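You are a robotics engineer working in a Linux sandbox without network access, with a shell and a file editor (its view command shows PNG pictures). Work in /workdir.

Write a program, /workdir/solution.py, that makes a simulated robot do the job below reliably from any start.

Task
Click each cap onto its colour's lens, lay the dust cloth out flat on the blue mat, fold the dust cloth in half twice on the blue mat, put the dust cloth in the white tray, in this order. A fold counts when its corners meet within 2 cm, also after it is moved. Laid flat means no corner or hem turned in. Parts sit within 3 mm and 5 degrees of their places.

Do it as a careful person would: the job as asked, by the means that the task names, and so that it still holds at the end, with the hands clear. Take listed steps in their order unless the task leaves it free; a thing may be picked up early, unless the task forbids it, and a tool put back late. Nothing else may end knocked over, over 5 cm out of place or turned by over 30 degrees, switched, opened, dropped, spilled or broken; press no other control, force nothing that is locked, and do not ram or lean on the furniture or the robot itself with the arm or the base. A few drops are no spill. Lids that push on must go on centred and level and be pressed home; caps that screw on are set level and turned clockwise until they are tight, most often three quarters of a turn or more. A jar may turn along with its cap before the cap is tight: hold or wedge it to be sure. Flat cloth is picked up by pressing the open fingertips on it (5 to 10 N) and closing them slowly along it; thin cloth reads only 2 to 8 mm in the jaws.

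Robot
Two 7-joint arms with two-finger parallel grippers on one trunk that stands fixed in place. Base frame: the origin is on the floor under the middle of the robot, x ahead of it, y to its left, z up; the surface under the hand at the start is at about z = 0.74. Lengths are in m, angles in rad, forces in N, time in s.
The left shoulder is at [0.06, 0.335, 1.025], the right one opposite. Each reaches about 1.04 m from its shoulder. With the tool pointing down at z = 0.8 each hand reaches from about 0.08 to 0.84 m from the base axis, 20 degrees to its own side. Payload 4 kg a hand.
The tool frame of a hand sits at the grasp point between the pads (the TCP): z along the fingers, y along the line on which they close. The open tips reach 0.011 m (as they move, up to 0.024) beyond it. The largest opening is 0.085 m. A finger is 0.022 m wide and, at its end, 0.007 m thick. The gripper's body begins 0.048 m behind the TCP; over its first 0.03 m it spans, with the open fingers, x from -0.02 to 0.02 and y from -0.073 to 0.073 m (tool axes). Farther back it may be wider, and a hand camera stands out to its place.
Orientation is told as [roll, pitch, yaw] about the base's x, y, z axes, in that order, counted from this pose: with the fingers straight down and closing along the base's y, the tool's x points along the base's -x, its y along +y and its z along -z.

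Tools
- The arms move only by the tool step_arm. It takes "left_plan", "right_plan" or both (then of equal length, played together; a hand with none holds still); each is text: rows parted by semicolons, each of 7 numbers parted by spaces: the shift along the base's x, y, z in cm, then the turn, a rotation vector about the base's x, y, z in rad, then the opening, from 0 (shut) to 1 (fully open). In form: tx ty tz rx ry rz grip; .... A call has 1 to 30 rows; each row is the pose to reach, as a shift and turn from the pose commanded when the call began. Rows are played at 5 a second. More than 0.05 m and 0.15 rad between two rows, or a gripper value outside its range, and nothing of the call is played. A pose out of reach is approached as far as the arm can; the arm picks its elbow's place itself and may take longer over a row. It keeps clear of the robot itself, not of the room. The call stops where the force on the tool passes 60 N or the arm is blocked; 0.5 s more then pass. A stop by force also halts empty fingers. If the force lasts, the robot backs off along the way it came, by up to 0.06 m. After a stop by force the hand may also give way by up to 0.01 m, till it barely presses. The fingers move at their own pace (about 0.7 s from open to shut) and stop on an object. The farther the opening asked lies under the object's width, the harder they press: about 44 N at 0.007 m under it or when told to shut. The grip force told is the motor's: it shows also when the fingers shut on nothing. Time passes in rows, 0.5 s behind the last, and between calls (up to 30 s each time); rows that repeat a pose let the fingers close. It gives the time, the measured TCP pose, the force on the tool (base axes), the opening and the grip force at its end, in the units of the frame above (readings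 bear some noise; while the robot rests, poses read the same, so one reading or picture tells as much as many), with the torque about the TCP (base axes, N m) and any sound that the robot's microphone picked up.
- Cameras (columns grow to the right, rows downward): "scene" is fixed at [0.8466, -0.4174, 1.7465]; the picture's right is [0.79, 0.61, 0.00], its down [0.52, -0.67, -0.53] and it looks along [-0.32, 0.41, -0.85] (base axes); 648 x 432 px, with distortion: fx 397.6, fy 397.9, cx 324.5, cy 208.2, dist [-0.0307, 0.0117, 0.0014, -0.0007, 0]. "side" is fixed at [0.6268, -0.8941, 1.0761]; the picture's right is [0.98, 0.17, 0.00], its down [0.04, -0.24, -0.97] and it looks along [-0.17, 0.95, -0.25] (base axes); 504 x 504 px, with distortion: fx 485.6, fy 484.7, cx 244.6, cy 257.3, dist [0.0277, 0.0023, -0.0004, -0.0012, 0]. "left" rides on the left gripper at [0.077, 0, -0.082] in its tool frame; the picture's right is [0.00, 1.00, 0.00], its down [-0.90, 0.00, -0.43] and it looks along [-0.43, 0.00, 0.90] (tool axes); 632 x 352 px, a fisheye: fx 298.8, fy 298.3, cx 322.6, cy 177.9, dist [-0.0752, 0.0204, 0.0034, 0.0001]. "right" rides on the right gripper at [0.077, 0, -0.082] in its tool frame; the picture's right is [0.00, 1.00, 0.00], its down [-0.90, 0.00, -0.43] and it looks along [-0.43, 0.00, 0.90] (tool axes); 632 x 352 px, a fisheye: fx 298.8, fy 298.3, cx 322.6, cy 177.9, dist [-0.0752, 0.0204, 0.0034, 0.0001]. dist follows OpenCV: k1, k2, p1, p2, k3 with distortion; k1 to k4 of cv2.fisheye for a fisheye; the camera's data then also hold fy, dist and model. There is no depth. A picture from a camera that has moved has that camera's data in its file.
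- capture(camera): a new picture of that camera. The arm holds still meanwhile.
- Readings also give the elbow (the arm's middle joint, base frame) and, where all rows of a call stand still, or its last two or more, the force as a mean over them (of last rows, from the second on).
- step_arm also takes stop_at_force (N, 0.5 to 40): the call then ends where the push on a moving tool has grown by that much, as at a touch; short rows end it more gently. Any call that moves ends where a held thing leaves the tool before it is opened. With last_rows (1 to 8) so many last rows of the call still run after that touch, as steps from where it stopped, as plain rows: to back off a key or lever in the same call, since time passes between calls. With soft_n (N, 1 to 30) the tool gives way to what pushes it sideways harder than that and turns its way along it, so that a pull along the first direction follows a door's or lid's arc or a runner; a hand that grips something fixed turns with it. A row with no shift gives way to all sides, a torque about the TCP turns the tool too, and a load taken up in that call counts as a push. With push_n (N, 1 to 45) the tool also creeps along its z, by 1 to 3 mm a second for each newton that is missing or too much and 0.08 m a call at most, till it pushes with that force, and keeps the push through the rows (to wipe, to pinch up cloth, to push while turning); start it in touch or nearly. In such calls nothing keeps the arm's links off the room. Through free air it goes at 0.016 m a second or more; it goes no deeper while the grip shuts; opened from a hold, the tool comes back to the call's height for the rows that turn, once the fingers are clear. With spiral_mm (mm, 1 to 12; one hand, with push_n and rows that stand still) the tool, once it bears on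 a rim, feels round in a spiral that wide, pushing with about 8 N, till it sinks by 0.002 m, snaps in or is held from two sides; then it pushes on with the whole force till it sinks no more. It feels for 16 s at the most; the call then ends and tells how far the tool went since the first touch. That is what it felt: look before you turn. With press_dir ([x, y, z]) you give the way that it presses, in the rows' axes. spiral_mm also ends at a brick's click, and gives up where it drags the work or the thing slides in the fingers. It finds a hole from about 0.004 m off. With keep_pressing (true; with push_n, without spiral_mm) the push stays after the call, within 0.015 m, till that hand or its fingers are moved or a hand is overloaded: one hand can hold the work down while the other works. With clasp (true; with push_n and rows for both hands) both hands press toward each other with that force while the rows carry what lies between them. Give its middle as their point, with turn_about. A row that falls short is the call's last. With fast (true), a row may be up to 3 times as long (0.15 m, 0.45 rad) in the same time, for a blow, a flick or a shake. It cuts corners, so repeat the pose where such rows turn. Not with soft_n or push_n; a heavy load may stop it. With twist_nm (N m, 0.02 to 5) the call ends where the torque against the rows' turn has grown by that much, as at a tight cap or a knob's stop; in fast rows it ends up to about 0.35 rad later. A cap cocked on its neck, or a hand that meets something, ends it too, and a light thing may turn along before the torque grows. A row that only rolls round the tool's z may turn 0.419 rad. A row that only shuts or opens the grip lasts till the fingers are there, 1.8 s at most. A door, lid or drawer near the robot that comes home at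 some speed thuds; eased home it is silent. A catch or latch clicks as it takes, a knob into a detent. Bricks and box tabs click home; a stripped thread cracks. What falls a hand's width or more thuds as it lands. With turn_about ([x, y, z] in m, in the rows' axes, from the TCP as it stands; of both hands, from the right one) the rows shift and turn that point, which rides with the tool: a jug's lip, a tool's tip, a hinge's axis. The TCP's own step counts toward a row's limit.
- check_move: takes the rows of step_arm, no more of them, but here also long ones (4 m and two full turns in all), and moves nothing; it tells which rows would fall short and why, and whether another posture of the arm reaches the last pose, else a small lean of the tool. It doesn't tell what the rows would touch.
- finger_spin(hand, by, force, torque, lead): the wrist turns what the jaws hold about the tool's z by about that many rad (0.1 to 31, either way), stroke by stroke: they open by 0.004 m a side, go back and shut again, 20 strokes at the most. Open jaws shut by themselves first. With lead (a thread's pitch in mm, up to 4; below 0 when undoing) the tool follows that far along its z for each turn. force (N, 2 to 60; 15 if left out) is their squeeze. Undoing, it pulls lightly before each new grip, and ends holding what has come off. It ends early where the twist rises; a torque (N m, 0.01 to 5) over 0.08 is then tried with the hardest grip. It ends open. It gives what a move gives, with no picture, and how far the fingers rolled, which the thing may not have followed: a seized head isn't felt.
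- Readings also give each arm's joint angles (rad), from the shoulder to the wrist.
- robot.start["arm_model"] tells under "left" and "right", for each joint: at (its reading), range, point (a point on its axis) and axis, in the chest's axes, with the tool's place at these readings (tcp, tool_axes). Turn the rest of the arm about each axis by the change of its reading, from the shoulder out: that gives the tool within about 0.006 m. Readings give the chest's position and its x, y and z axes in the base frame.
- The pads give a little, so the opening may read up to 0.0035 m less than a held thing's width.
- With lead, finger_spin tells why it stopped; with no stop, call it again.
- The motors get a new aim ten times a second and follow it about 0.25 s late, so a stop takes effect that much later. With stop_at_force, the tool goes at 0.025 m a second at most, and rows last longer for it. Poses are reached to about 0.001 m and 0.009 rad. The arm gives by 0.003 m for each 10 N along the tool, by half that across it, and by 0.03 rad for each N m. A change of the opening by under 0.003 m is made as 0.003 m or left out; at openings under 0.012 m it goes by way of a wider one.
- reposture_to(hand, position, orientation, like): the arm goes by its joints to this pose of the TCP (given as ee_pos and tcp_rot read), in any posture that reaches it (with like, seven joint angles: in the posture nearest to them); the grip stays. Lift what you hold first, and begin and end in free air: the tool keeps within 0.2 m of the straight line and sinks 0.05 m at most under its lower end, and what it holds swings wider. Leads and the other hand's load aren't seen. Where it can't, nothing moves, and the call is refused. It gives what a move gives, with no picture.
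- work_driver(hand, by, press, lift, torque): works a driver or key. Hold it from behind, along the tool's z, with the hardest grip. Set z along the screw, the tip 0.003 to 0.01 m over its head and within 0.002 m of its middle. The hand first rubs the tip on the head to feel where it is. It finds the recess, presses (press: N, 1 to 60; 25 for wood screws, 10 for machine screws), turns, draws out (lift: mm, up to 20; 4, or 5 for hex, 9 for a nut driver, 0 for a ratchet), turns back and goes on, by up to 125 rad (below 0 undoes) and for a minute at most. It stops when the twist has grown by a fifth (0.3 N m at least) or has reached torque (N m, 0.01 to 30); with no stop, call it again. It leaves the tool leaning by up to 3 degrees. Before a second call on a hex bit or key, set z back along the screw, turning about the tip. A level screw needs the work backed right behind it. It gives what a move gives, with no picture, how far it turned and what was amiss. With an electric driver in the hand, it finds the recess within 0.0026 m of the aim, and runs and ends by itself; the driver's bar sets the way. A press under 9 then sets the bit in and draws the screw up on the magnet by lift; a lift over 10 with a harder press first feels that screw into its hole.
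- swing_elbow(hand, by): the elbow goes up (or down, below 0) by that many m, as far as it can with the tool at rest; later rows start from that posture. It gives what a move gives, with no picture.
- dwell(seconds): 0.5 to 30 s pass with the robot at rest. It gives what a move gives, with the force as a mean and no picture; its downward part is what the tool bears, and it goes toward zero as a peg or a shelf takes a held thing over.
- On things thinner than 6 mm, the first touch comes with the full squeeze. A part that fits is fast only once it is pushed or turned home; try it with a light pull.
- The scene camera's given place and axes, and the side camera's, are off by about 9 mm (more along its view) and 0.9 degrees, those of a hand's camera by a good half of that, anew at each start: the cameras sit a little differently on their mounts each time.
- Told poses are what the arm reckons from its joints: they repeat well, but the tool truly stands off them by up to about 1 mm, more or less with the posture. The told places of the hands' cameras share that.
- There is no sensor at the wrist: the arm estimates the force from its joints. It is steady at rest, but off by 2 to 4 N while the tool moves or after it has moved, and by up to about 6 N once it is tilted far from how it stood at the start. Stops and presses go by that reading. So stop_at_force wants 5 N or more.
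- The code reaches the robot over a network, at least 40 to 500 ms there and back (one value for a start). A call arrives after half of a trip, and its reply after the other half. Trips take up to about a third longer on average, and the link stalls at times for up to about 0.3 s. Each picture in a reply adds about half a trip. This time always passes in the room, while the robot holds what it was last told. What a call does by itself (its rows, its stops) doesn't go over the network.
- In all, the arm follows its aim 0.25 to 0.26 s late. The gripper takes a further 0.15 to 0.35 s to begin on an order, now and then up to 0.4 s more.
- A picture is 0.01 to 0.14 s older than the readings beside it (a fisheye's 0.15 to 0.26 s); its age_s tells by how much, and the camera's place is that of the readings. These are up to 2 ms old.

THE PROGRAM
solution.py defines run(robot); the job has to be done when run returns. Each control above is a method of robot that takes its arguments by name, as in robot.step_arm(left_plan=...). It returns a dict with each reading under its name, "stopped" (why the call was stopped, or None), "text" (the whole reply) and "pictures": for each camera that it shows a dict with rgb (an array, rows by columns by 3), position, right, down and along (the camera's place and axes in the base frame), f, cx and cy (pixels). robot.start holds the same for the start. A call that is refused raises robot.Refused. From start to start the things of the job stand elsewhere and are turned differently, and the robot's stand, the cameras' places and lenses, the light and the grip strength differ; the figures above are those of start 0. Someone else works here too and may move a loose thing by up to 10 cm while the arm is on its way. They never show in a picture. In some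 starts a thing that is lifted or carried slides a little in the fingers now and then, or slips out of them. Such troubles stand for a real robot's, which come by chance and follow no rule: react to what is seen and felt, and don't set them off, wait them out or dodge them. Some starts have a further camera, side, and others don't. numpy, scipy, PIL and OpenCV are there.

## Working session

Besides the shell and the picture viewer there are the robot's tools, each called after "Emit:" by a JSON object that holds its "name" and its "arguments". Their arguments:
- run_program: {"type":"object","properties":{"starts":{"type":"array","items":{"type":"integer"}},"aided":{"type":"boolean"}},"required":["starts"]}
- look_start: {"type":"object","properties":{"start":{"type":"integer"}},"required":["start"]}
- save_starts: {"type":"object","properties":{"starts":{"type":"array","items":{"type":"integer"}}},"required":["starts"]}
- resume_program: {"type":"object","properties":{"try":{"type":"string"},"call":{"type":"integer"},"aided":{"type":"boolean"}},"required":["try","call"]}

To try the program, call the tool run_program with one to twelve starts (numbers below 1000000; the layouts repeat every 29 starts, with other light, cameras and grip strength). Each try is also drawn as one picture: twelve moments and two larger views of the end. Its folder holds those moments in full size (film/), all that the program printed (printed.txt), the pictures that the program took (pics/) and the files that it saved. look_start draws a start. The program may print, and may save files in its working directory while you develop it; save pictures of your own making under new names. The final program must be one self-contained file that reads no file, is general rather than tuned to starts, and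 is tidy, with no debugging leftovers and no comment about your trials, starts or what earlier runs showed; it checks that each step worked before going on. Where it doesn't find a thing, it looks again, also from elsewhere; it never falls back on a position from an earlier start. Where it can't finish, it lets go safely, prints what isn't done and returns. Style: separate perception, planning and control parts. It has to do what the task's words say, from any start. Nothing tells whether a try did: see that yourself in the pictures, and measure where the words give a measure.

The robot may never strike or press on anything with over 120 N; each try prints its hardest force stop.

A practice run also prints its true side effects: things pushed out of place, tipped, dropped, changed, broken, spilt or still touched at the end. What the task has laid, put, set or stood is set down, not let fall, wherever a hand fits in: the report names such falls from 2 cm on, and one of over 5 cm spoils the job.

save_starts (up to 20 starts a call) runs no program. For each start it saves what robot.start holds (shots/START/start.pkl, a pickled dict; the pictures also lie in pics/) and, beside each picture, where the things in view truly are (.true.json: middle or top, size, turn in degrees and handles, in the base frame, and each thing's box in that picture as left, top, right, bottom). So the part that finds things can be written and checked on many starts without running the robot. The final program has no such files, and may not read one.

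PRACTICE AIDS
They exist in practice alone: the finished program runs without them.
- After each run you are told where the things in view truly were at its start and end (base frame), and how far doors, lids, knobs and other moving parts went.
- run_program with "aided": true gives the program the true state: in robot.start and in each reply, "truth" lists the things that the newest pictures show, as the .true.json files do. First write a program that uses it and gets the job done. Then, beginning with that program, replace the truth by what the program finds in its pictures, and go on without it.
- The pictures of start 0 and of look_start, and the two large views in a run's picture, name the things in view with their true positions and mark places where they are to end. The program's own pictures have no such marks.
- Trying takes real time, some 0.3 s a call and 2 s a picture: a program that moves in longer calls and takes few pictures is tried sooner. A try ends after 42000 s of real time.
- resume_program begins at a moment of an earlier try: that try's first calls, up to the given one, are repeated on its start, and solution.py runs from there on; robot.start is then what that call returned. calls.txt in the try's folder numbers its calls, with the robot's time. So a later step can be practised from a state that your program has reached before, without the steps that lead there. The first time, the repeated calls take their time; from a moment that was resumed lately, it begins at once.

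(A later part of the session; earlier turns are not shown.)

```bash
cd /workdir && ls && wc -l src/* && cat src/24_clothplan*
```

```text
__pycache__
dev
exp
final.sh
mk.sh
montage.py
pics
pv.sh
runs
shots
solution.py
src
src_bak_049
src_bak_050
src_bak_052
src_bak_057
src_bak_071
src_bak_072
src_bak_075
src_bak_082
src_bak_085Y
src_bak_089
src_bak_090pin
src_bak_091
src_bak_123
src_bak_154
src_bak_159
src_bak_162
src_bak_166
src_bak_167
start0
v
    74 src/00_head.py
    94 src/10_see.py
   132 src/12_table.py
   172 src/14_caps.py
   170 src/16_cloth.py
    51 src/18_tray.py
   109 src/20_kin.py
    25 src/21_survey.py
    73 src/22_capplan.py
   401 src/24_clothplan.py
   132 src/30_arms.py
    42 src/35_site.py
   215 src/40_capjob.py
   352 src/50_clothjob.py
    28 src/60_run.py
    98 src/90_dev.py
  2168 total


# ---------------------------------------------------------------------------
# Planning: where to take hold of the cloth
# ---------------------------------------------------------------------------

CORNER_INSET = np.array([0.02, 0.013])
CORNER_OPENING = 0.45
MOST_DOUBT = 4.5
# A pinch on the lying cloth: the fingers close at xy, along the edge there.
Nip = namedtuple("Nip", "xy yaw tilt opening")


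def overview_pose(hand, mat):
    return Pose(np.array([mat.x - 0.06, mat.y + SIDE[hand] * 0.16, TABLE_Z + 0.33]), tool(SIDE[hand] * np.pi / 2, -0.25), 1)


def aside_pose(hand, mat):
    return Pose(np.array([mat.x - 0.2, SIDE[hand] * 0.45, TABLE_Z + 0.28]), tool(SIDE[hand] * np.pi / 2), 1)


def looking_pose(xy, yaw, height):
    """The pose whose camera looks down on a place, clear of the fingers."""
    return Pose(point(xy + 0.054 * heading(yaw), TABLE_Z + height), tool(yaw, -0.25), 1)


def tray_poses(mat):
    """For each hand, a pose from which its camera sees the table to the left of the mat."""
    beside = mat.middle + [-0.03, mat.width / 2 + 0.14]
    return {"left": looking_pose(beside, np.pi / 2, 0.3),
            "right": tips_at("right", beside - [0.06, 0.28], 0.27, tool(np.pi / 2, 0.15), 1)}


def nip_at(hand, xy, yaw, opening):
    """The pinch in reach, both fingertips level, that tilts and turns least from a yaw; None where there is none."""
    options = [(turned, tilt) for turned in (0, -0.17, 0.17, -0.35, 0.35) for tilt in np.arange(-0.75, 0.31, 0.025)]
    for turned, tilt in sorted(options, key=lambda option: 0.35 * abs(option[0]) + abs(option[1])):
        nip = Nip(xy, yaw + turned, tilt, opening)
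        if wrist_distance(hand, *nip_pose(nip, 0.04)[:2]) <= WRIST_REACH + 0.005:
            return nip
    return None


def nip_pose(nip, height):
    """The pose with the fingers' lowest edges at a height over the pinch."""
    R = tool(nip.yaw, nip.tilt)
    past = FINGER_HALF_WIDTH * np.clip(nip.tilt / 0.3, -1, 1) * np.cos(nip.tilt) * heading(nip.yaw)
    edge = FINGER_HALF_WIDTH * abs(np.sin(nip.tilt))
    return Pose(point(nip.xy + past, MAT_Z + height + edge) - TIP_AHEAD * R[:, 2], R, nip.opening)


def workable(mat, xy):
    """Whether a hand can come down on a place, clear of the table's edge, the lenses and what stands behind the mat."""
    ahead, left = xy - mat.middle
    return -mat.length / 2 < ahead < mat.length / 2 - 0.045 and left + mat.width / 2 > (0.06 if ahead > 0.04 else -0.02)


def corner_edges(hand, corner):
    """The azimuths of the edge that trails from a held corner, and of the one that leads to the other hand."""
    return (corner.ahead, corner.behind)[::SIDE[hand] * corner.way]


def corner_nip(hand, corner):
    """The pinch at a corner, and the turn that brings its trailing edge in line with the way on to the mat."""
    trailing = corner_edges(hand, corner)[0]
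    xy = corner.xy + CORNER_INSET @ [heading(trailing), heading(trailing + SIDE[hand] * corner.way * np.pi / 2)]
    swing = wrap((np.pi if corner.way > 0 else 0) - trailing)

    def room(nip):
        first = winding(hand, nip_pose(nip, 0))
        last = winding(hand, Pose(np.array([0.6, SIDE[hand] * 0.13, 0.85]), tool(nip.yaw + swing), 0))
        return min(abs(wrap(first)), abs(wrap(last)), 0.5) - max(nip.tilt, 0) - 9 * (abs(last - first + swing) > np.pi) - 0.01 * first

    nips = [nip for way in (1, -1) if (nip := nip_at(hand, xy, trailing + way * np.pi / 2, CORNER_OPENING))]
    if not nips:
        return None
    nip = max(nips, key=room)
    return nip._replace(tilt=min(nip.tilt, -0.3)) if hand == "left" else nip, swing


def can_hold(pair, mat):
    """Whether both hands reach their corners, the left one while the right one has its own."""
    if not all(corner_nip(hand, pair[hand]) for hand in HANDS):
        return False
    plan = SpreadPlan(pair, mat)
    return all(hand_gap(nip_pose(plan.nips["left"], height), plan.making_room("right")) > 0.004 for height in (0, 0.05, 0.14))


def short_edge(outline, mat):
    """The two corners, by hand, that most likely end one short edge of the cloth and can be held uncrossed, or None.

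    Near ones are preferred, as an edge that has trailed over the table's edge lies clean.
    """
    corners = [corner for corner in outline.corners() if workable(mat, corner.xy)]
    pairs = []
    for left, right, way in product(corners, corners, (1, -1)):
        pair = {"left": left._replace(way=way), "right": right._replace(way=way)}
        span, across = np.linalg.norm(left.xy - right.xy), azimuth(left.xy - right.xy)
        twist = sum(abs(wrap(corner_edges(hand, pair[hand])[1] - across - np.pi * (hand == "left"))) for hand in HANDS)
        crossed = max(0, abs(wrap(across - np.pi / 2)) - 1.6)
        stunted = max(0, 0.25 - span) * max(0, 0.6 - twist)
        doubt = left.flaw + right.flaw + twist + 5 * crossed + 40 * stunted + 0.3 * (way < 0) + left.xy[0] + right.xy[0]
        if 0.11 < span < CLOTH_SIZE[1] + 0.015 and doubt < MOST_DOUBT and can_hold(pair, mat):
            pairs.append((doubt, len(pairs), pair))
    DEBUG["pairs"] = ["%.2f%s" % (p[0], "f" * (p[2]["left"].way < 0)) for p in sorted(pairs)]  # DEV
    return min(pairs)[2] if pairs else None


# ---------------------------------------------------------------------------
# Planning: ways for the held cloth
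# ---------------------------------------------------------------------------

SPAN_SLACK = 0.003
# The held edge's stops (ahead of the mat's front, height, lean) on its way from the robot (1) or toward it (-1).
SPREAD_STOPS = {
    1: [(0.03, 0.36, -0.2), (-0.045, 0.36, -0.25), (-0.045, 0.3, -0.3), (0.025, 0.28, -0.15),
        (0.265, 0.06, 0.25), (0.425, 0.035, 0.3), (0.415, 0.007, 0.3)],
    -1: [(0.2, 0.4, 0.2), (0.4, 0.42, 0.7), (0.41, 0.37, 0.7), (0.36, 0.31, 0.6),
         (0.17, 0.06, 0.1), (0.03, 0.035, -0.25), (0.045, 0.007, -0.25)]}


class SpreadPlan:
    """Hangs the cloth by two corners and draws it on to the mat: over the table's edge, or from the far side."""

    def __init__(self, corners, mat):
        self.nips, self.swings = ({hand: corner_nip(hand, corners[hand])[k] for hand in HANDS} for k in (0, 1))
        self.origin = np.array([mat.x - mat.length / 2, np.clip(0, mat.y - 0.04, mat.y + 0.04)])
        self.across = azimuth(corners["left"].xy - corners["right"].xy)
        self.half_span = CLOTH_SIZE[1] / 2 - CORNER_INSET[1] - SPAN_SLACK
        self.way = corners["left"].way
        self.stops = SPREAD_STOPS[self.way]

    def making_room(self, hand):
        """Where the hand that has its corner waits, leaning away from the other corner."""
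        nip = self.nips[hand]
        toward = self.across + (np.pi if hand == "left" else 0)
        return tips_at(hand, nip.xy, 0.03, leaned(tool(nip.yaw), toward, 0.45))

    def stretch(self, poses):
        """The hands drawn apart as they are, till a whole edge would be straight between them."""
        way = point(tips_of(poses["left"]) - tips_of(poses["right"]), 0)
        more = (self.half_span + SPAN_SLACK) * unit(way) - way / 2
        return [{hand: pose._replace(p=pose.p + SIDE[hand] * more) for hand, pose in poses.items()}]

    def note_span(self, poses):
        self.half_span = np.linalg.norm((tips_of(poses["left"]) - tips_of(poses["right"]))[:2]) / 2 - SPAN_SLACK

    def both(self, ahead, height, lean, grip=0.0, share=1.0, slack=0.0):
        across = heading(np.pi / 2 + (1 - share) * wrap(self.across - np.pi / 2))
        return {hand: tips_at(hand, self.origin + [ahead, 0] + SIDE[hand] * (self.half_span - slack) * across, height,
                              leaned(tool(self.nips[hand].yaw + share * self.swings[hand]), 0, lean), grip)
                for hand in HANDS}

    def hang(self):
        return [self.both(0.13, 0.18, 0, share=0.6, slack=0.005), *(self.both(*stop) for stop in self.stops[:2])]

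    def lay(self):
        """Ends with a small step back, so that the leading hem does not roll under."""
        return [self.both(*stop) for stop in self.stops[2:]]

    def release(self):
        """Leaves onward, so that a hem which stands up between the fingers falls outward."""
        ahead, _, lean = self.stops[-1]
        return [self.both(ahead + self.way * onward, height, lean, 0.3) for onward, height in ((0.025, 0.018), (0.03, 0.05))]


def loose_end(outline, mat, toward):
    """A hand, and its pinch on the part of the cloth that juts out farthest toward an azimuth."""
    inner = outline.chart.xy[outline.depths > min(0.02, 0.7 * outline.depths.max())]
    for xy in inner[np.argsort(-inner @ heading(toward))][::50]:
        hand = "left" if xy[1] > mat.y else "right"
        if workable(mat, xy - 0.02) and workable(mat, xy) and (nip := nip_at(hand, xy, SIDE[hand] * np.pi / 2, CORNER_OPENING)):
            return hand, nip
    raise Trouble("no part of the cloth is in reach")


def trailing_way(hand, pose, mat):
    """Lets the cloth hang out from one hand, and trails it down across the mat."""
    R = tool(azimuth(-pose.R[:, 0]))
    stops = [(0.7 * (tips_of(pose)[:2] - mat.middle), 0.4), ([-0.17, -0.15 * SIDE[hand]], 0.46), ([0.1, 0.15 * SIDE[hand]], 0.015)]
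    return [{hand: tips_at(hand, mat.middle + xy, height, R)} for xy, height in stops]


def unfolding(half, mat):
    """The right hand's pinch on the upper half, and the way that turns it over and draws the cloth in from the table's edge."""
    nip = nip_at("right", half.middle - 0.06 * half.axes[0], half.yaw - np.pi / 2, CORNER_OPENING)
    stops = [(half.middle + 0.02 * half.axes[0], 0.12), (half.middle + 0.15 * half.axes[0], 0.13),
             ([mat.x + 0.12, half.y + 0.04], 0.04), ([mat.x + 0.175, half.y + 0.03], 0.012)]
    return nip, [{"right": tips_at("right", xy, height, tool(nip.yaw))} for xy, height in stops]


def stroke(hand, start, end):
    """The shut fingertips' places at the two ends of a slide."""
    nip = nip_at(hand, max(start, end, key=lambda xy: np.linalg.norm(xy - SHOULDER[hand][:2])), np.pi, 0)
    if nip is None:
        raise Trouble("a corner is out of reach")
    return [nip._replace(xy=xy, tilt=min(nip.tilt, -0.3)) for xy in (start, end)]


def drawing_strokes(outline, mat):
    """Strokes that draw the cloth by two corners to the mat's free end: it gets taut, and what is turned under rolls out."""
    sheet = outline.sheet(CLOTH_SIZE)
    end = 1 if sheet.x < mat.x else -1
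    goal = np.array([mat.x + end * (mat.length / 2 - 0.012), np.clip(sheet.y, mat.y - 0.07, mat.y + 0.07)])
    strokes = {}
    for hand in HANDS:
        outward = np.array([end, SIDE[hand]])
        corner, inset = outline.border[np.argmax(outline.border @ (outward @ sheet.axes))], 0.013 * outward @ sheet.axes
        strokes[hand] = stroke(hand, corner - inset, goal + [0, SIDE[hand] * (CLOTH_SIZE[1] / 2 + 0.004)] - inset)
    return strokes


EDGE_INSET = 0.02
EDGE_OPENING = 0.5
FOLD_YAW = np.radians(20)
OVERHANG = 0.033


class FirstFoldPlan:
    """Lifts the cloth by the middles of its long edges, so that it hangs in halves, and lays it down aslant.

    The two left corners end up just over the table's edge, where a finger can get under both.
    """

    def __init__(self, corners, mat, table_edge):
        near_right, far_right, far_left, near_left = corners
        self.nips = {}
        for hand, near, far in (("left", near_left, far_left), ("right", near_right, far_right)):
            yaw = azimuth(far - near) + SIDE[hand] * np.pi / 2
            self.nips[hand] = nip_at(hand, (near + far) / 2 - EDGE_INSET * heading(yaw), yaw, EDGE_OPENING)
        self.half_span = np.linalg.norm(self.nips["left"].xy - self.nips["right"].xy) / 2 - 0.001
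        overhanging = np.array([table_edge - OVERHANG, min(0.15, mat.y + 0.17)])
        self.goal = Rectangle(*(overhanging + HALF_SIZE * [0.5, -0.5] @ Rectangle(0, 0, FOLD_YAW, 0, 0).axes), FOLD_YAW, *HALF_SIZE)

    def both(self, ahead, height, lean, grip=0.0):
        crease = self.goal.length / 2 - 0.0235 + ahead
        return {hand: tips_at(hand, self.goal.middle + np.array([crease, SIDE[hand] * self.half_span]) @ self.goal.axes, height,
                              leaned(tool(FOLD_YAW + SIDE[hand] * np.pi / 2), FOLD_YAW, -lean), grip) for hand in HANDS}

    def hang(self):
        return [self.both(0, 0.2, 0.1), self.both(-0.27, 0.2, 0.25), self.both(-0.26, 0.14, 0.25)]

    def lay(self):
        return [self.both(-0.056, 0.04, 0.3), self.both(0, 0.01, 0.45)]

    def release(self):
        return [{"right": self.both(0.025, 0.05, 0.45, 0.3)["right"]}]


SCOOP_INSET = 0.016
SCOOP_LEAN = 1.35
SCOOP_OPENING = 0.72
SCOOP_LOSS = 0.0135
SCOOP_CLEARANCE = 0.008


class Scoop:
    """Takes the layers that hang over the table's edge at a place of their hem: one finger comes up from below."""

    def __init__(self, hand, hem, yaw, table_edge, lean=SCOOP_LEAN):
        self.hand, self.yaw, self.lean, self.along = hand, yaw, lean, heading(yaw)
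        self.overhang = (table_edge - SCOOP_CLEARANCE - hem[0]) / self.along[0]
        self.spot = hem + self.overhang * self.along

    def axes(self, lean, roll=0.0):
        return turn(self.yaw * UP) @ leaned(tool(np.pi / 2 - roll), 0, lean)

    def lower_finger_at(self, back, z, R=None, grip=SCOOP_OPENING):
        R = self.axes(SCOOP_LEAN) if R is None else R
        upward = R[:, 1] * np.sign(R[2, 1])
        tip = point(self.spot - back * self.along, z)
        return {self.hand: Pose(tip + upward * grip * FULL_OPENING / 2 - tip_ahead(grip) * R[:, 2], R, grip)}

    def approach(self):
        return [self.lower_finger_at(back, TABLE_Z + height) for back, height in ((0.04, 0.02), (0.035, -0.04), (0, -0.04))]

    def close(self):
        """Rises a little outward, as the drooping hem swings up."""
        return [self.lower_finger_at(0, TABLE_Z - 0.025), self.lower_finger_at(0.004, TABLE_Z - 0.005),
                *(self.lower_finger_at(0.003, TABLE_Z + 0.008, self.axes(self.lean), grip) for grip in (0.4, 0.25, 0.1, 0, 0, 0))]


# The upper end's way back over the lower half: how far ahead, height, roll and lean.
RETURN_ARC = np.array([[0.01, 0.037, 0.15, 0.8], [0.04, 0.068, 0.5, 0.9], [0.09, 0.102, 1.0, 1.0]])


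class SecondFoldPlan:
    """Hangs the half in front of the table by its crease and two corners, draws its lower end on to the mat, and brings the upper one back."""

    def __init__(self, half, mat, table_edge):
        self.scoop = Scoop("right", half.corners[3] - SCOOP_INSET * half.axes[1], half.yaw, table_edge)
        near_edge = np.array([table_edge + 0.053, np.clip(0, mat.y - 0.04, mat.y + 0.04)])
        self.lower = {hand: near_edge + [0, SIDE[hand] * HALF_SIZE[0] / 2] for hand in HANDS}
        self.holds = self.start = None

    def above_corners(self):
        return tips_at("right", self.scoop.spot + [0, -0.05], 0.2, self.scoop.axes(0.9), SCOOP_OPENING)

    def approach(self):
        return [self.scoop.lower_finger_at(0.03, TABLE_Z + 0.08, self.scoop.axes(1.1)), *self.scoop.approach()]

    def note_holds(self, places):
        """Where the hands hold the upper end: along it from its corners, and in from it."""
        way, inserted = places["left"] - places["right"], self.scoop.overhang - SCOOP_LOSS
        self.holds = {"right": np.array([inserted, -0.0045]), "left": np.array([inserted + np.linalg.norm(way) - 0.003, -0.013])}
        yaw = azimuth(way)
        self.start = Rectangle(*(places["right"] - self.holds["right"] @ Rectangle(0, 0, yaw, 0, 0).axes), yaw, 0, 0)

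    def note_corners(self, seen):
        """Moves the lower end to where its corners are seen."""
        moved = {hand: xy - self.lower[hand] for hand, xy in seen.items() if xy is not None}
        self.lower = {hand: xy + moved.get(hand, sum(moved.values())) for hand, xy in self.lower.items()}

    @property
    def end(self):
        """The lower end, from its corners toward its crease."""
        return Rectangle(*self.lower["right"], azimuth(self.lower["left"] - self.lower["right"]), 0, 0)

    @property
    def goal(self):
        return Rectangle(*(self.end.middle + QUARTER_SIZE / [2, -2] @ self.end.axes), self.end.yaw, *QUARTER_SIZE)

    def both(self, ahead, height, roll, lean, share=1.0, grip=0.0):
        """The upper end some way ahead of the lower one, or a share of the way there from where it lay."""
        end = Rectangle(*np.average([self.start, self.end], 0, [1 - share, share]))
        poses = {}
        for hand in HANDS:
            part = 0.35 + 0.65 * share if hand == "left" else 1
            R = leaned(tool(end.yaw + np.pi / 2 + SIDE[hand] * part * roll), end.yaw, -SIDE[hand] * part * lean)
            tips = point(end.middle + self.holds[hand] @ end.axes + [ahead, 0], MAT_Z + height)
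            poses[hand] = Pose(tips - TIP_AHEAD * R[:, 2], R, grip)
        return poses

    def hang(self):
        return [self.both(0.01, 0.045, 0.3, 1.3, 0), self.both(0.06, 0.125, 0.8, 0.92, 0.15), self.both(0.045, 0.225, 1.2, 0.85, 0.55),
                self.both(-0.02, 0.313, 1.57, 1.1, 0.9), self.both(-0.11, 0.313, 1.57, 1.1), self.both(-0.11, 0.253, 1.57, 1.1)]

    def lay(self):
        return [self.both(-0.01, 0.248, 1.6, 1.1), self.both(0.08, 0.213, 1.7, 1.1), self.both(0.14, 0.153, 1.7, 1.1),
                self.both(0.14, 0.12, 1.5, 1.1)]

    def back(self, ahead):
        """On an arc round the cloth's middle, so that the lower half is not dragged."""
        return [self.both(ahead, *(np.interp(ahead, RETURN_ARC[:, 0], values) for values in RETURN_ARC.T[1:]))]

    def land(self):
        return [*self.back(0.01), self.both(0, 0.017, 0, 0.75)]

    def release(self, hand):
        pose = self.both(0, 0.067, 0, 0.75, grip=0.25)[hand]
        return [{hand: pose._replace(p=pose.p + point(SIDE[hand] * 0.015 * self.end.axes[0], 0))}]


SHIFT_OPENING = 0.7
STOW_YAW = -0.15
STOW_OVERHANG = 0.031
HOLD_INSET = 0.033
HOLD_LEAN = 0.85


def shifting(folded, goal, spot):
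    """Both open fingertips of the left hand press on the layers at a spot, so that these turn and slide as one."""
    places = (Rectangle(*np.average([folded, goal], 0, [1 - share, share])) for share in (0, 0, *np.linspace(0, 1, 26), 1))
    return {"left": [tips_at("left", place.middle + spot @ place.axes, 0.002, tool(place.yaw + np.pi), SHIFT_OPENING)
                     for place in places]}


class StowPlan:
    """The left hand slides the folded cloth over the table's edge, takes all four layers by their corners, and lays it in the tray."""

    def __init__(self, folded, mat, table_edge):
        self.folded = folded
        hem = np.array([table_edge - STOW_OVERHANG, np.clip(0, mat.y - 0.07, mat.y + 0.1)])
        middle = hem + (QUARTER_SIZE / [2, -2] + [0, HOLD_INSET]) @ Rectangle(0, 0, STOW_YAW, 0, 0).axes
        self.goal = Rectangle(*middle, STOW_YAW, *QUARTER_SIZE)
        self.scoop = Scoop("left", hem, STOW_YAW, table_edge, HOLD_LEAN)

    def to_edge(self):
        return shifting(self.folded, self.goal, np.array([-0.041, 0.025]))

    def approach(self):
        return [self.scoop.lower_finger_at(0.03, TABLE_Z + 0.1, self.scoop.axes(0.8)), *self.scoop.approach()]

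    def hang(self):
        return [{"left": tips_at("left", self.scoop.spot + ahead * self.scoop.along, height, self.scoop.axes(lean))}
                for ahead, height, lean in ((0.01, 0.06, HOLD_LEAN), (0.06, 0.16, 0.7), (0.13, 0.27, 0.6))]

    @staticmethod
    def at(tray, ahead, height, grip=0.0):
        aside = np.interp(ahead, [-0.08, 0.085], [0.036, 0.008])
        return {"left": tips_at("left", tray.middle + [ahead, aside] @ tray.axes, height,
                                leaned(tool(tray.yaw + np.pi / 2), tray.yaw, 0.6), grip, TRAY_FLOOR_Z)}

    def carry(self, tray):
        return [self.at(tray, 0, 0.27)]

    def lay(self, tray):
        return [self.at(tray, *stop) for stop in ((0.085, 0.25), (0.085, 0.18), (0.02, 0.12), (-0.055, 0.05), (-0.078, 0.014))]

    def release(self, tray):
        return [self.at(tray, -0.09, 0.065, 0.25)]
```

```bash
cd /workdir && cat src/50_clothjob*
```

```text
# ---------------------------------------------------------------------------
# Control: the cloth
# ---------------------------------------------------------------------------

PLEAT_WIDTHS = (0.00175, 0.0045)
STACK_WIDTHS = (0.0035, 0.008)
CLOTH_TRIES = 12


class ClothWork:
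    """Both hands spread the cloth, fold it twice and put it in the tray."""

    def __init__(self, arms, site):
        self.arms, self.site, self.mat = arms, site, site.mat
        self.tray = self.half = self.folded = None
        self.folds = 0
        self.spreads = 0
        self.shakes = 0

    def finish(self):
        """Goes on from wherever a trouble has left the cloth; gives the steps that are left undone."""
        for _ in range(CLOTH_TRIES):
            try:
                if self.folds < 2:
                    self.fold_again(self.fold_once(*self.lay_flat()))
                self.stow()
                return []
            except SETBACKS as trouble:
                print(f"cloth: {trouble}")
                log("TROUBLE", trouble); log_cloth(self.arms, "then")  # DEV
                self.let_go()
        return ["folding the cloth"] * (self.folds < 2) + ["putting the cloth in the tray"]

    def lift(self, hands, height):
        self.arms.follow([{hand: pose._replace(p=pose.p + height * UP) for hand in hands if (pose := self.arms.pose(hand))}])

    def rise(self):
        """Lifts the hands that are near the table."""
        low = [hand for hand in HANDS if self.arms.pose(hand).p[2] < TABLE_Z + 0.12]
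        if low:
            self.lift(low, 0.07)

    def slip_off(self, hand):
        """Opens a hand and draws it back along its fingers."""
        pose = self.arms.pose(hand)
        pose = pose._replace(grip=max(pose.grip, 0.3))
        back = pose._replace(p=pose.p - 0.045 * pose.R[:, 2])
        self.arms.follow([{hand: pose}, {hand: back}, {hand: back._replace(p=point(back.p, max(back.p[2], TABLE_Z + 0.16)))}])

    def part_hands(self):
        poses = self.arms.poses()
        if hand_gap(*poses.values()) < 0.03:
            apart = unit(point(balls(poses["left"]).mean(0) - balls(poses["right"]).mean(0), 0))
            self.arms.follow([{hand: pose._replace(p=pose.p + 0.02 * (SIDE[hand] * apart + UP)) for hand, pose in poses.items()}])

    def let_go(self):
        """Sets down what the hands hold, and takes them clear, as far as each of these moves succeeds."""
        with suppress(Trouble):
            self.part_hands()
        aloft = [hand for hand in HANDS if self.arms.holds(hand) and tips_of(self.arms.pose(hand))[2] > MAT_Z + 0.05][:1]
        others = sorted((hand for hand in HANDS if hand not in aloft), key=lambda hand: -SIDE[hand] * self.arms.pose(hand).p[1])
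        for move, hands in ((self.slip_off, others), (self.step_aside, others), (self.trail, aloft)):
            for hand in hands:
                with suppress(Trouble):
                    move(hand)

    def step_aside(self, hand):
        """Comes back from among the tall things first, as a move by the joints may swing wide."""
        pose = self.arms.pose(hand)
        if pose.p[0] > self.mat.x - 0.1:
            self.arms.travel({hand: Pose(np.array([self.mat.x - 0.15, pose.p[1], TABLE_Z + 0.28]), tool(azimuth(-pose.R[:, 0])), 1)})
        self.arms.reposture(hand, aside_pose(hand, self.mat))

    def trail(self, hand):
        self.arms.follow(trailing_way(hand, self.arms.pose(hand), self.mat), step=0.035)
        self.slip_off(hand)
        self.folds = 0

    def carry(self, ways, step):
        """Moves the held cloth, and checks that the hands still have it."""
        self.arms.follow(ways, step=step)
        if not all(self.arms.holds(hand) for hand in ways[0]):
            raise Trouble("it has left the fingers")

    def look_over(self):
        """Lifts both hands over the mat and takes their pictures."""
        self.rise()
        self.arms.travel({hand: overview_pose(hand, self.mat) for hand in HANDS})
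        views = self.arms.look(*HANDS)
        log_cloth(self.arms, "overview")  # DEV
        return views

    def overview(self):
        """The cloth's outline; where it is not on the mat, or has been on its way to the tray, it is looked for there too."""
        views = self.look_over()
        if self.tray is None:
            with suppress(Trouble):
                return Outline(views, self.mat)
        return Outline(views + self.look_at_tray(), self.mat)

    def press_along(self, strokes, outline, radius):
        """Presses the fingertips on the cloth, if it still lies as it did, and keeps them pressed through some poses."""
        starts = {hand: poses[0] for hand, poses in strokes.items()}
        self.arms.travel({hand: pose._replace(p=pose.p + 0.046 * UP) for hand, pose in starts.items()})
        self.arms.follow([starts], stop_at_force=15)
        if not all(outline.matches(view, tips_of(pose)[:2], radius) for view, pose in zip(self.arms.look(*starts), starts.values())):
            log(" match", DEBUG["match"])  # DEV
            raise Trouble("it has been moved")
        self.arms.play({hand: [pose._replace(p=pose.p + self.arms.pose(hand).p - poses[0].p) for pose in poses]
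                        for hand, poses in strokes.items()}, push_n=9, press_dir=DOWNWARD)

    def pinch(self, nips, outline, radius):
        self.press_along({hand: [nip_pose(nip, 0.004)._replace(grip=share * nip.opening) for share in (1, 1, 0, 0)]
                          for hand, nip in nips.items()}, outline, radius)
        self.lift(nips, 0.025)
        log(" pinch", DEBUG["match"], [rel_near(self.arms, hand) for hand in nips])  # DEV

    def has_pleat(self, hand):
        return PLEAT_WIDTHS[0] < self.arms.width(hand) < PLEAT_WIDTHS[1]

    def unpinch(self, nips):
        """Sets the pleats down and opens the fingers along the cloth, which smooths them out."""
        self.arms.follow([{hand: nip_pose(nip, 0.003)._replace(grip=0) for hand, nip in nips.items()}])
        self.arms.play({hand: [self.arms.pose(hand)._replace(grip=share * nip.opening) for share in (0, 0, 1)]
                        for hand, nip in nips.items()}, push_n=5, press_dir=DOWNWARD)
        self.lift(nips, 0.04)

    def take_corner(self, hand, corner):
        """Looks at a corner from close by and pinches it, anew after each miss; gives the corner as it was taken."""
        nip = corner_nip(hand, corner)[0]
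        for attempt in range(5):
            self.arms.travel({hand: nip_pose(nip, 0.14)._replace(grip=1)})
            outline = Outline(self.arms.look(hand), self.mat)
            was = corner.xy  # DEV
            seen = outline.corner_near(corner.xy, 0.04)
            if seen and corner_nip(hand, seen._replace(way=corner.way)):
                corner = seen._replace(way=corner.way)
            elif abs(outline.depth(nip.xy) - 0.015) > 0.013:
                raise Trouble("a corner is not where it was")
            k = true_corners(self.arms, 0); log(" corner", hand, "%.2f" % corner.flaw, "moved", corner.xy - was, "err", k is not None and min(corner.xy - k[:, :2], key=np.linalg.norm))  # DEV
            nip = corner_nip(hand, corner)[0]
            self.pinch({hand: nip}, outline, 0.05)
            if self.has_pleat(hand) or attempt >= 2 and self.arms.holds(hand):
                return corner
            self.unpinch({hand: nip})
        raise Trouble("the fingers got no hold of a corner")

    def spread(self, corners):
        self.spreads += 1
        if hand_gap(self.arms.pose("left"), nip_pose(corner_nip("right", corners["right"])[0], 0.14)) < 0.1:
            self.arms.travel({"left": aside_pose("left", self.mat)})
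        corners["right"] = self.take_corner("right", corners["right"])
        self.arms.follow([{"right": SpreadPlan(corners, self.mat).making_room("right")}])
        corners["left"] = self.take_corner("left", corners["left"])
        plan = SpreadPlan(corners, self.mat)
        self.lift(HANDS, 0.05)
        self.arms.follow(plan.stretch(self.arms.poses()), stop_at_force=8)
        plan.note_span(self.arms.poses())
        log(" span", plan.half_span, [self.arms.force(hand) / 1000 for hand in HANDS])  # DEV
        self.carry(plan.hang(), 0.04)
        self.arms.follow(plan.lay(), step=0.025)
        log(" laid", [rel_near(self.arms, hand) for hand in HANDS])  # DEV
        self.arms.follow(plan.release(), step=0.012)

    def pick_up(self, hand, nip, outline):
        self.arms.travel({other: aside_pose(other, self.mat) for other in HANDS if other != hand})
        self.pinch({hand: nip}, outline, 0.05)
        if not self.arms.holds(hand):
            raise Trouble("the fingers closed on nothing")

    def unfold(self, outline):
        nip, way = unfolding(self.half, self.mat)
        self.half = None
        if outline.depth(nip.xy) > 0.01:
            self.pick_up("right", nip, outline)
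            self.arms.follow(way, step=0.03)
            self.slip_off("right")
            self.folds = 0

    def shake_out(self, outline):
        """Undoes folds and tangles, each time from another side, so that other corners show."""
        hand, nip = loose_end(outline, self.mat, -2.0 + 2.4 * self.shakes)
        self.shakes += 1
        self.pick_up(hand, nip, outline)
        self.trail(hand)
        self.spreads = 0

    def slide(self, strokes):
        """Presses the shut fingertips on the cloth and slides it over the mat."""
        self.arms.travel({hand: nip_pose(start, 0.05) for hand, (start, _) in strokes.items()})
        self.arms.follow([{hand: nip_pose(start, 0.004) for hand, (start, _) in strokes.items()}])
        self.arms.play({hand: [between(nip_pose(start, 0.004), nip_pose(end, 0.004), share) for share in (0, 0, *np.linspace(0, 1, 11))]
                        for hand, (start, end) in strokes.items()}, push_n=6, press_dir=DOWNWARD)
        log(" slide", [(a.xy, b.xy - a.xy) for a, b in strokes.values()])  # DEV
        self.lift(strokes, 0.03)

    def lay_flat(self):
        """Works on the cloth till it lies flat; gives its outline and its corners."""
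        smoothed = 0
        for _ in range(10):
            outline = self.overview()
            corners = outline.flat_corners()
            log("flat?", corners is not None, DEBUG["flat"], "area %.3f" % (outline.area / CLOTH_SIZE.prod()))  # DEV
            if corners is not None and (smoothed or not self.spreads):
                self.folds = self.spreads = 0
                return outline, corners
            smoothed = smoothed + 1 if outline.area > 0.9 * CLOTH_SIZE.prod() and smoothed < 2 else 0
            if smoothed:
                self.slide(drawing_strokes(outline, self.mat))
            elif self.half:
                self.unfold(outline)
            elif self.folds == 0 and self.spreads < 4 and (corners := short_edge(outline, self.mat)):
                log("spread", DEBUG["pairs"][:3], [k.xy for k in corners.values()])  # DEV
                self.spread(corners)
            else:
                self.shake_out(outline)
        raise Trouble("it does not lie flat")

    def pinch_middles(self, nips, outline):
        """Pinches the middles of edges, and checks that as much cloth lies on either side of each hand."""
        self.pinch(nips, outline, 0.2)
        for view, hand in zip(self.arms.look(*nips), nips):
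            off = off_middle(view, self.mat, tips_of(self.arms.pose(hand))[:2], nips[hand].yaw)
            log(" off", hand, off, DEBUG["ends"], "t", self.arms.reading["time_s"], "true", true_ends(self.arms, hand), "tips", *tips_of(self.arms.pose(hand))[:2], nips[hand].yaw)  # DEV
            if not self.has_pleat(hand) or off > 0.008:
                self.unpinch(nips)
                raise Trouble("the fingers missed the middle of an edge")

    def fold_once(self, outline, corners):
        """Leaves the left hand on the crease; gives the rectangle of the halved cloth."""
        plan = FirstFoldPlan(corners, self.mat, self.site.table_edge)
        self.pinch_middles(plan.nips, outline)
        self.folds = 1
        self.carry(plan.hang(), 0.03)
        self.carry(plan.lay(), 0.025)
        self.half = plan.goal
        self.arms.follow(plan.release(), step=0.03)
        self.lift(["right"], 0.08)
        self.arms.travel({"right": looking_pose(plan.goal.middle - 0.03 * plan.goal.axes[1], FOLD_YAW + np.pi, 0.26)})
        return self.halved(plan.goal)

    def halved(self, goal):
        outline, beyond = Outline(self.arms.look("right"), self.mat), self.site.table_edge + 0.005
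        half = outline.sheet(HALF_SIZE, goal, beyond)
        log_cloth(self.arms, "half"); log("half", np.array(half), outline.fits(half, HALF_SIZE, HALF_PLAY, beyond), DEBUG["fits"])  # DEV
        if not outline.fits(half, HALF_SIZE, HALF_PLAY, beyond):
            raise Trouble("the first fold is askew")
        return half

    def scoop_up(self, plan):
        first, *others = plan.approach()
        self.arms.travel(first)
        self.arms.follow(others)
        self.arms.follow(plan.scoop.close(), step=0.006)
        log(" scoop overhang", plan.scoop.overhang, rel_near(self.arms, plan.scoop.hand))  # DEV

    def fold_again(self, half):
        plan = SecondFoldPlan(half, self.mat, self.site.table_edge)
        self.arms.reposture("right", plan.above_corners(), WRIST_BENT_BACK)
        self.arms.follow(plan.approach())
        self.arms.follow(plan.scoop.close(), step=0.006)
        log(" scoop overhang", plan.scoop.overhang, rel_near(self.arms, plan.scoop.hand))  # DEV
        if not self.has_pleat("right"):
            raise Trouble("the fingers did not get both corners")
        self.half = None
        plan.note_holds({hand: tips_of(self.arms.pose(hand))[:2] for hand in HANDS})
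        self.carry(plan.hang(), 0.03)
        self.carry(plan.lay(), 0.02)
        for ahead in (0.09, 0.04):
            self.carry(plan.back(ahead), 0.02)
            seen = {hand: lower_corner(view, self.mat, plan.lower[hand], plan.end.axes * [[-SIDE[hand]], [-1]])
                    for hand, view in zip(HANDS, self.arms.look(*HANDS))}
            log_stack(self.arms, "seen " + _fmt([xy if xy is None else xy - plan.lower[hand] for hand, xy in seen.items()]), plan.end)  # DEV
            plan.note_corners(seen)
        DEBUG["end"] = plan.end  # DEV
        self.arms.follow(plan.land(), step=0.015)
        for hand in ("right", "left"):
            self.arms.follow(plan.release(hand), step=0.03)
        self.folds, self.folded = 2, plan.goal
        self.lift(HANDS, 0.08)

    def quartered(self, outline):
        """The rectangle of the twice folded cloth, turned about as it was last."""
        guess = Rectangle.around(outline.border)
        self.folded = outline.sheet(QUARTER_SIZE, guess._replace(yaw=self.folded.yaw + wrap(guess.yaw - self.folded.yaw, np.pi / 2)))
        log("folded", np.array(self.folded), "area %.3f" % (4 * outline.area / np.prod(CLOTH_SIZE)), outline.fits(self.folded, QUARTER_SIZE, QUARTER_PLAY), DEBUG["fits"])  # DEV
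        if not outline.fits(self.folded, QUARTER_SIZE, QUARTER_PLAY):
            self.folds = 1
            raise Trouble("the second fold is askew")
        return self.folded

    def note_tray(self, hand, view):
        """Keeps the tray's place if a view confirms enough of its outline; tells whether it does."""
        tray, confirmed = find_tray(view, self.site.mats[hand])
        log("tray", hand, tray and np.array(tray), confirmed, truth(self.arms.reading).get("white tray", {}).get("top"))  # DEV
        if confirmed > 0.65:
            self.tray = tray
        return confirmed > 0.65

    def look_at_tray(self):
        """The left hand's view of the tray; the right one looks too where that is not enough to tell its place."""
        views = []
        for hand, other in (HANDS, HANDS[::-1]):
            self.arms.travel({other: aside_pose(other, self.mat)})
            self.arms.travel({hand: tray_poses(self.mat)[hand]})
            views += self.arms.look(hand)
            if self.note_tray(hand, views[-1]):
                break
        if self.tray is None:
            raise Trouble("the tray is not in sight")
        self.arms.travel({"right": aside_pose("right", self.mat)})
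        return views[:1]

    def shift(self, stroke, outline):
        self.press_along(stroke, outline, 0.15)
        self.lift(stroke, 0.06)

    def lay_in_tray(self, folded, outline):
        plan = StowPlan(folded, self.mat, self.site.table_edge)
        gaps(self.arms, "before", folded.yaw)  # DEV
        self.shift(plan.to_edge(), outline)
        self.folded = plan.goal
        gaps(self.arms, "drawn", STOW_YAW); log_stack(self.arms, "at", Rectangle(*plan.goal.corners[3], STOW_YAW, 0, 0)); k = true_corners(self.arms, 0); log("  z", k is not None and k[:, 2] - TABLE_Z)  # DEV
        self.scoop_up(plan)
        gaps(self.arms, "scooped", STOW_YAW)  # DEV
        if not STACK_WIDTHS[0] < self.arms.width("left") < STACK_WIDTHS[1]:
            raise Trouble("the fingers did not get all four corners")
        self.carry(plan.hang() + plan.carry(self.tray), 0.035)
        self.note_tray("left", self.arms.look("left")[0])
        self.carry(plan.lay(self.tray), 0.025)
        self.arms.follow(plan.release(self.tray))
        self.rise()

    def stow(self):
        """Goes on till the cloth is seen folded and all inside the tray."""
        views = self.look_over()
        log_stack(self.arms, "released", DEBUG["end"])  # DEV
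        views += self.look_at_tray()
        for _ in range(4):
            outline = Outline(views, self.mat)
            folded = self.quartered(outline)
            gaps(self.arms, "stow", self.tray.yaw); log("in tray", self.tray.outside(outline.border).max())  # DEV
            if self.tray.outside(outline.border).max() < -0.003:
                return
            if self.tray.outside(folded.middle) < 0:
                self.shift(shifting(folded, self.tray, folded.axes @ (self.tray.middle - folded.middle) / 2), outline)
            else:
                self.lay_in_tray(folded, outline)
            views = self.look_at_tray()
        raise Trouble("it is not all inside the tray")
```

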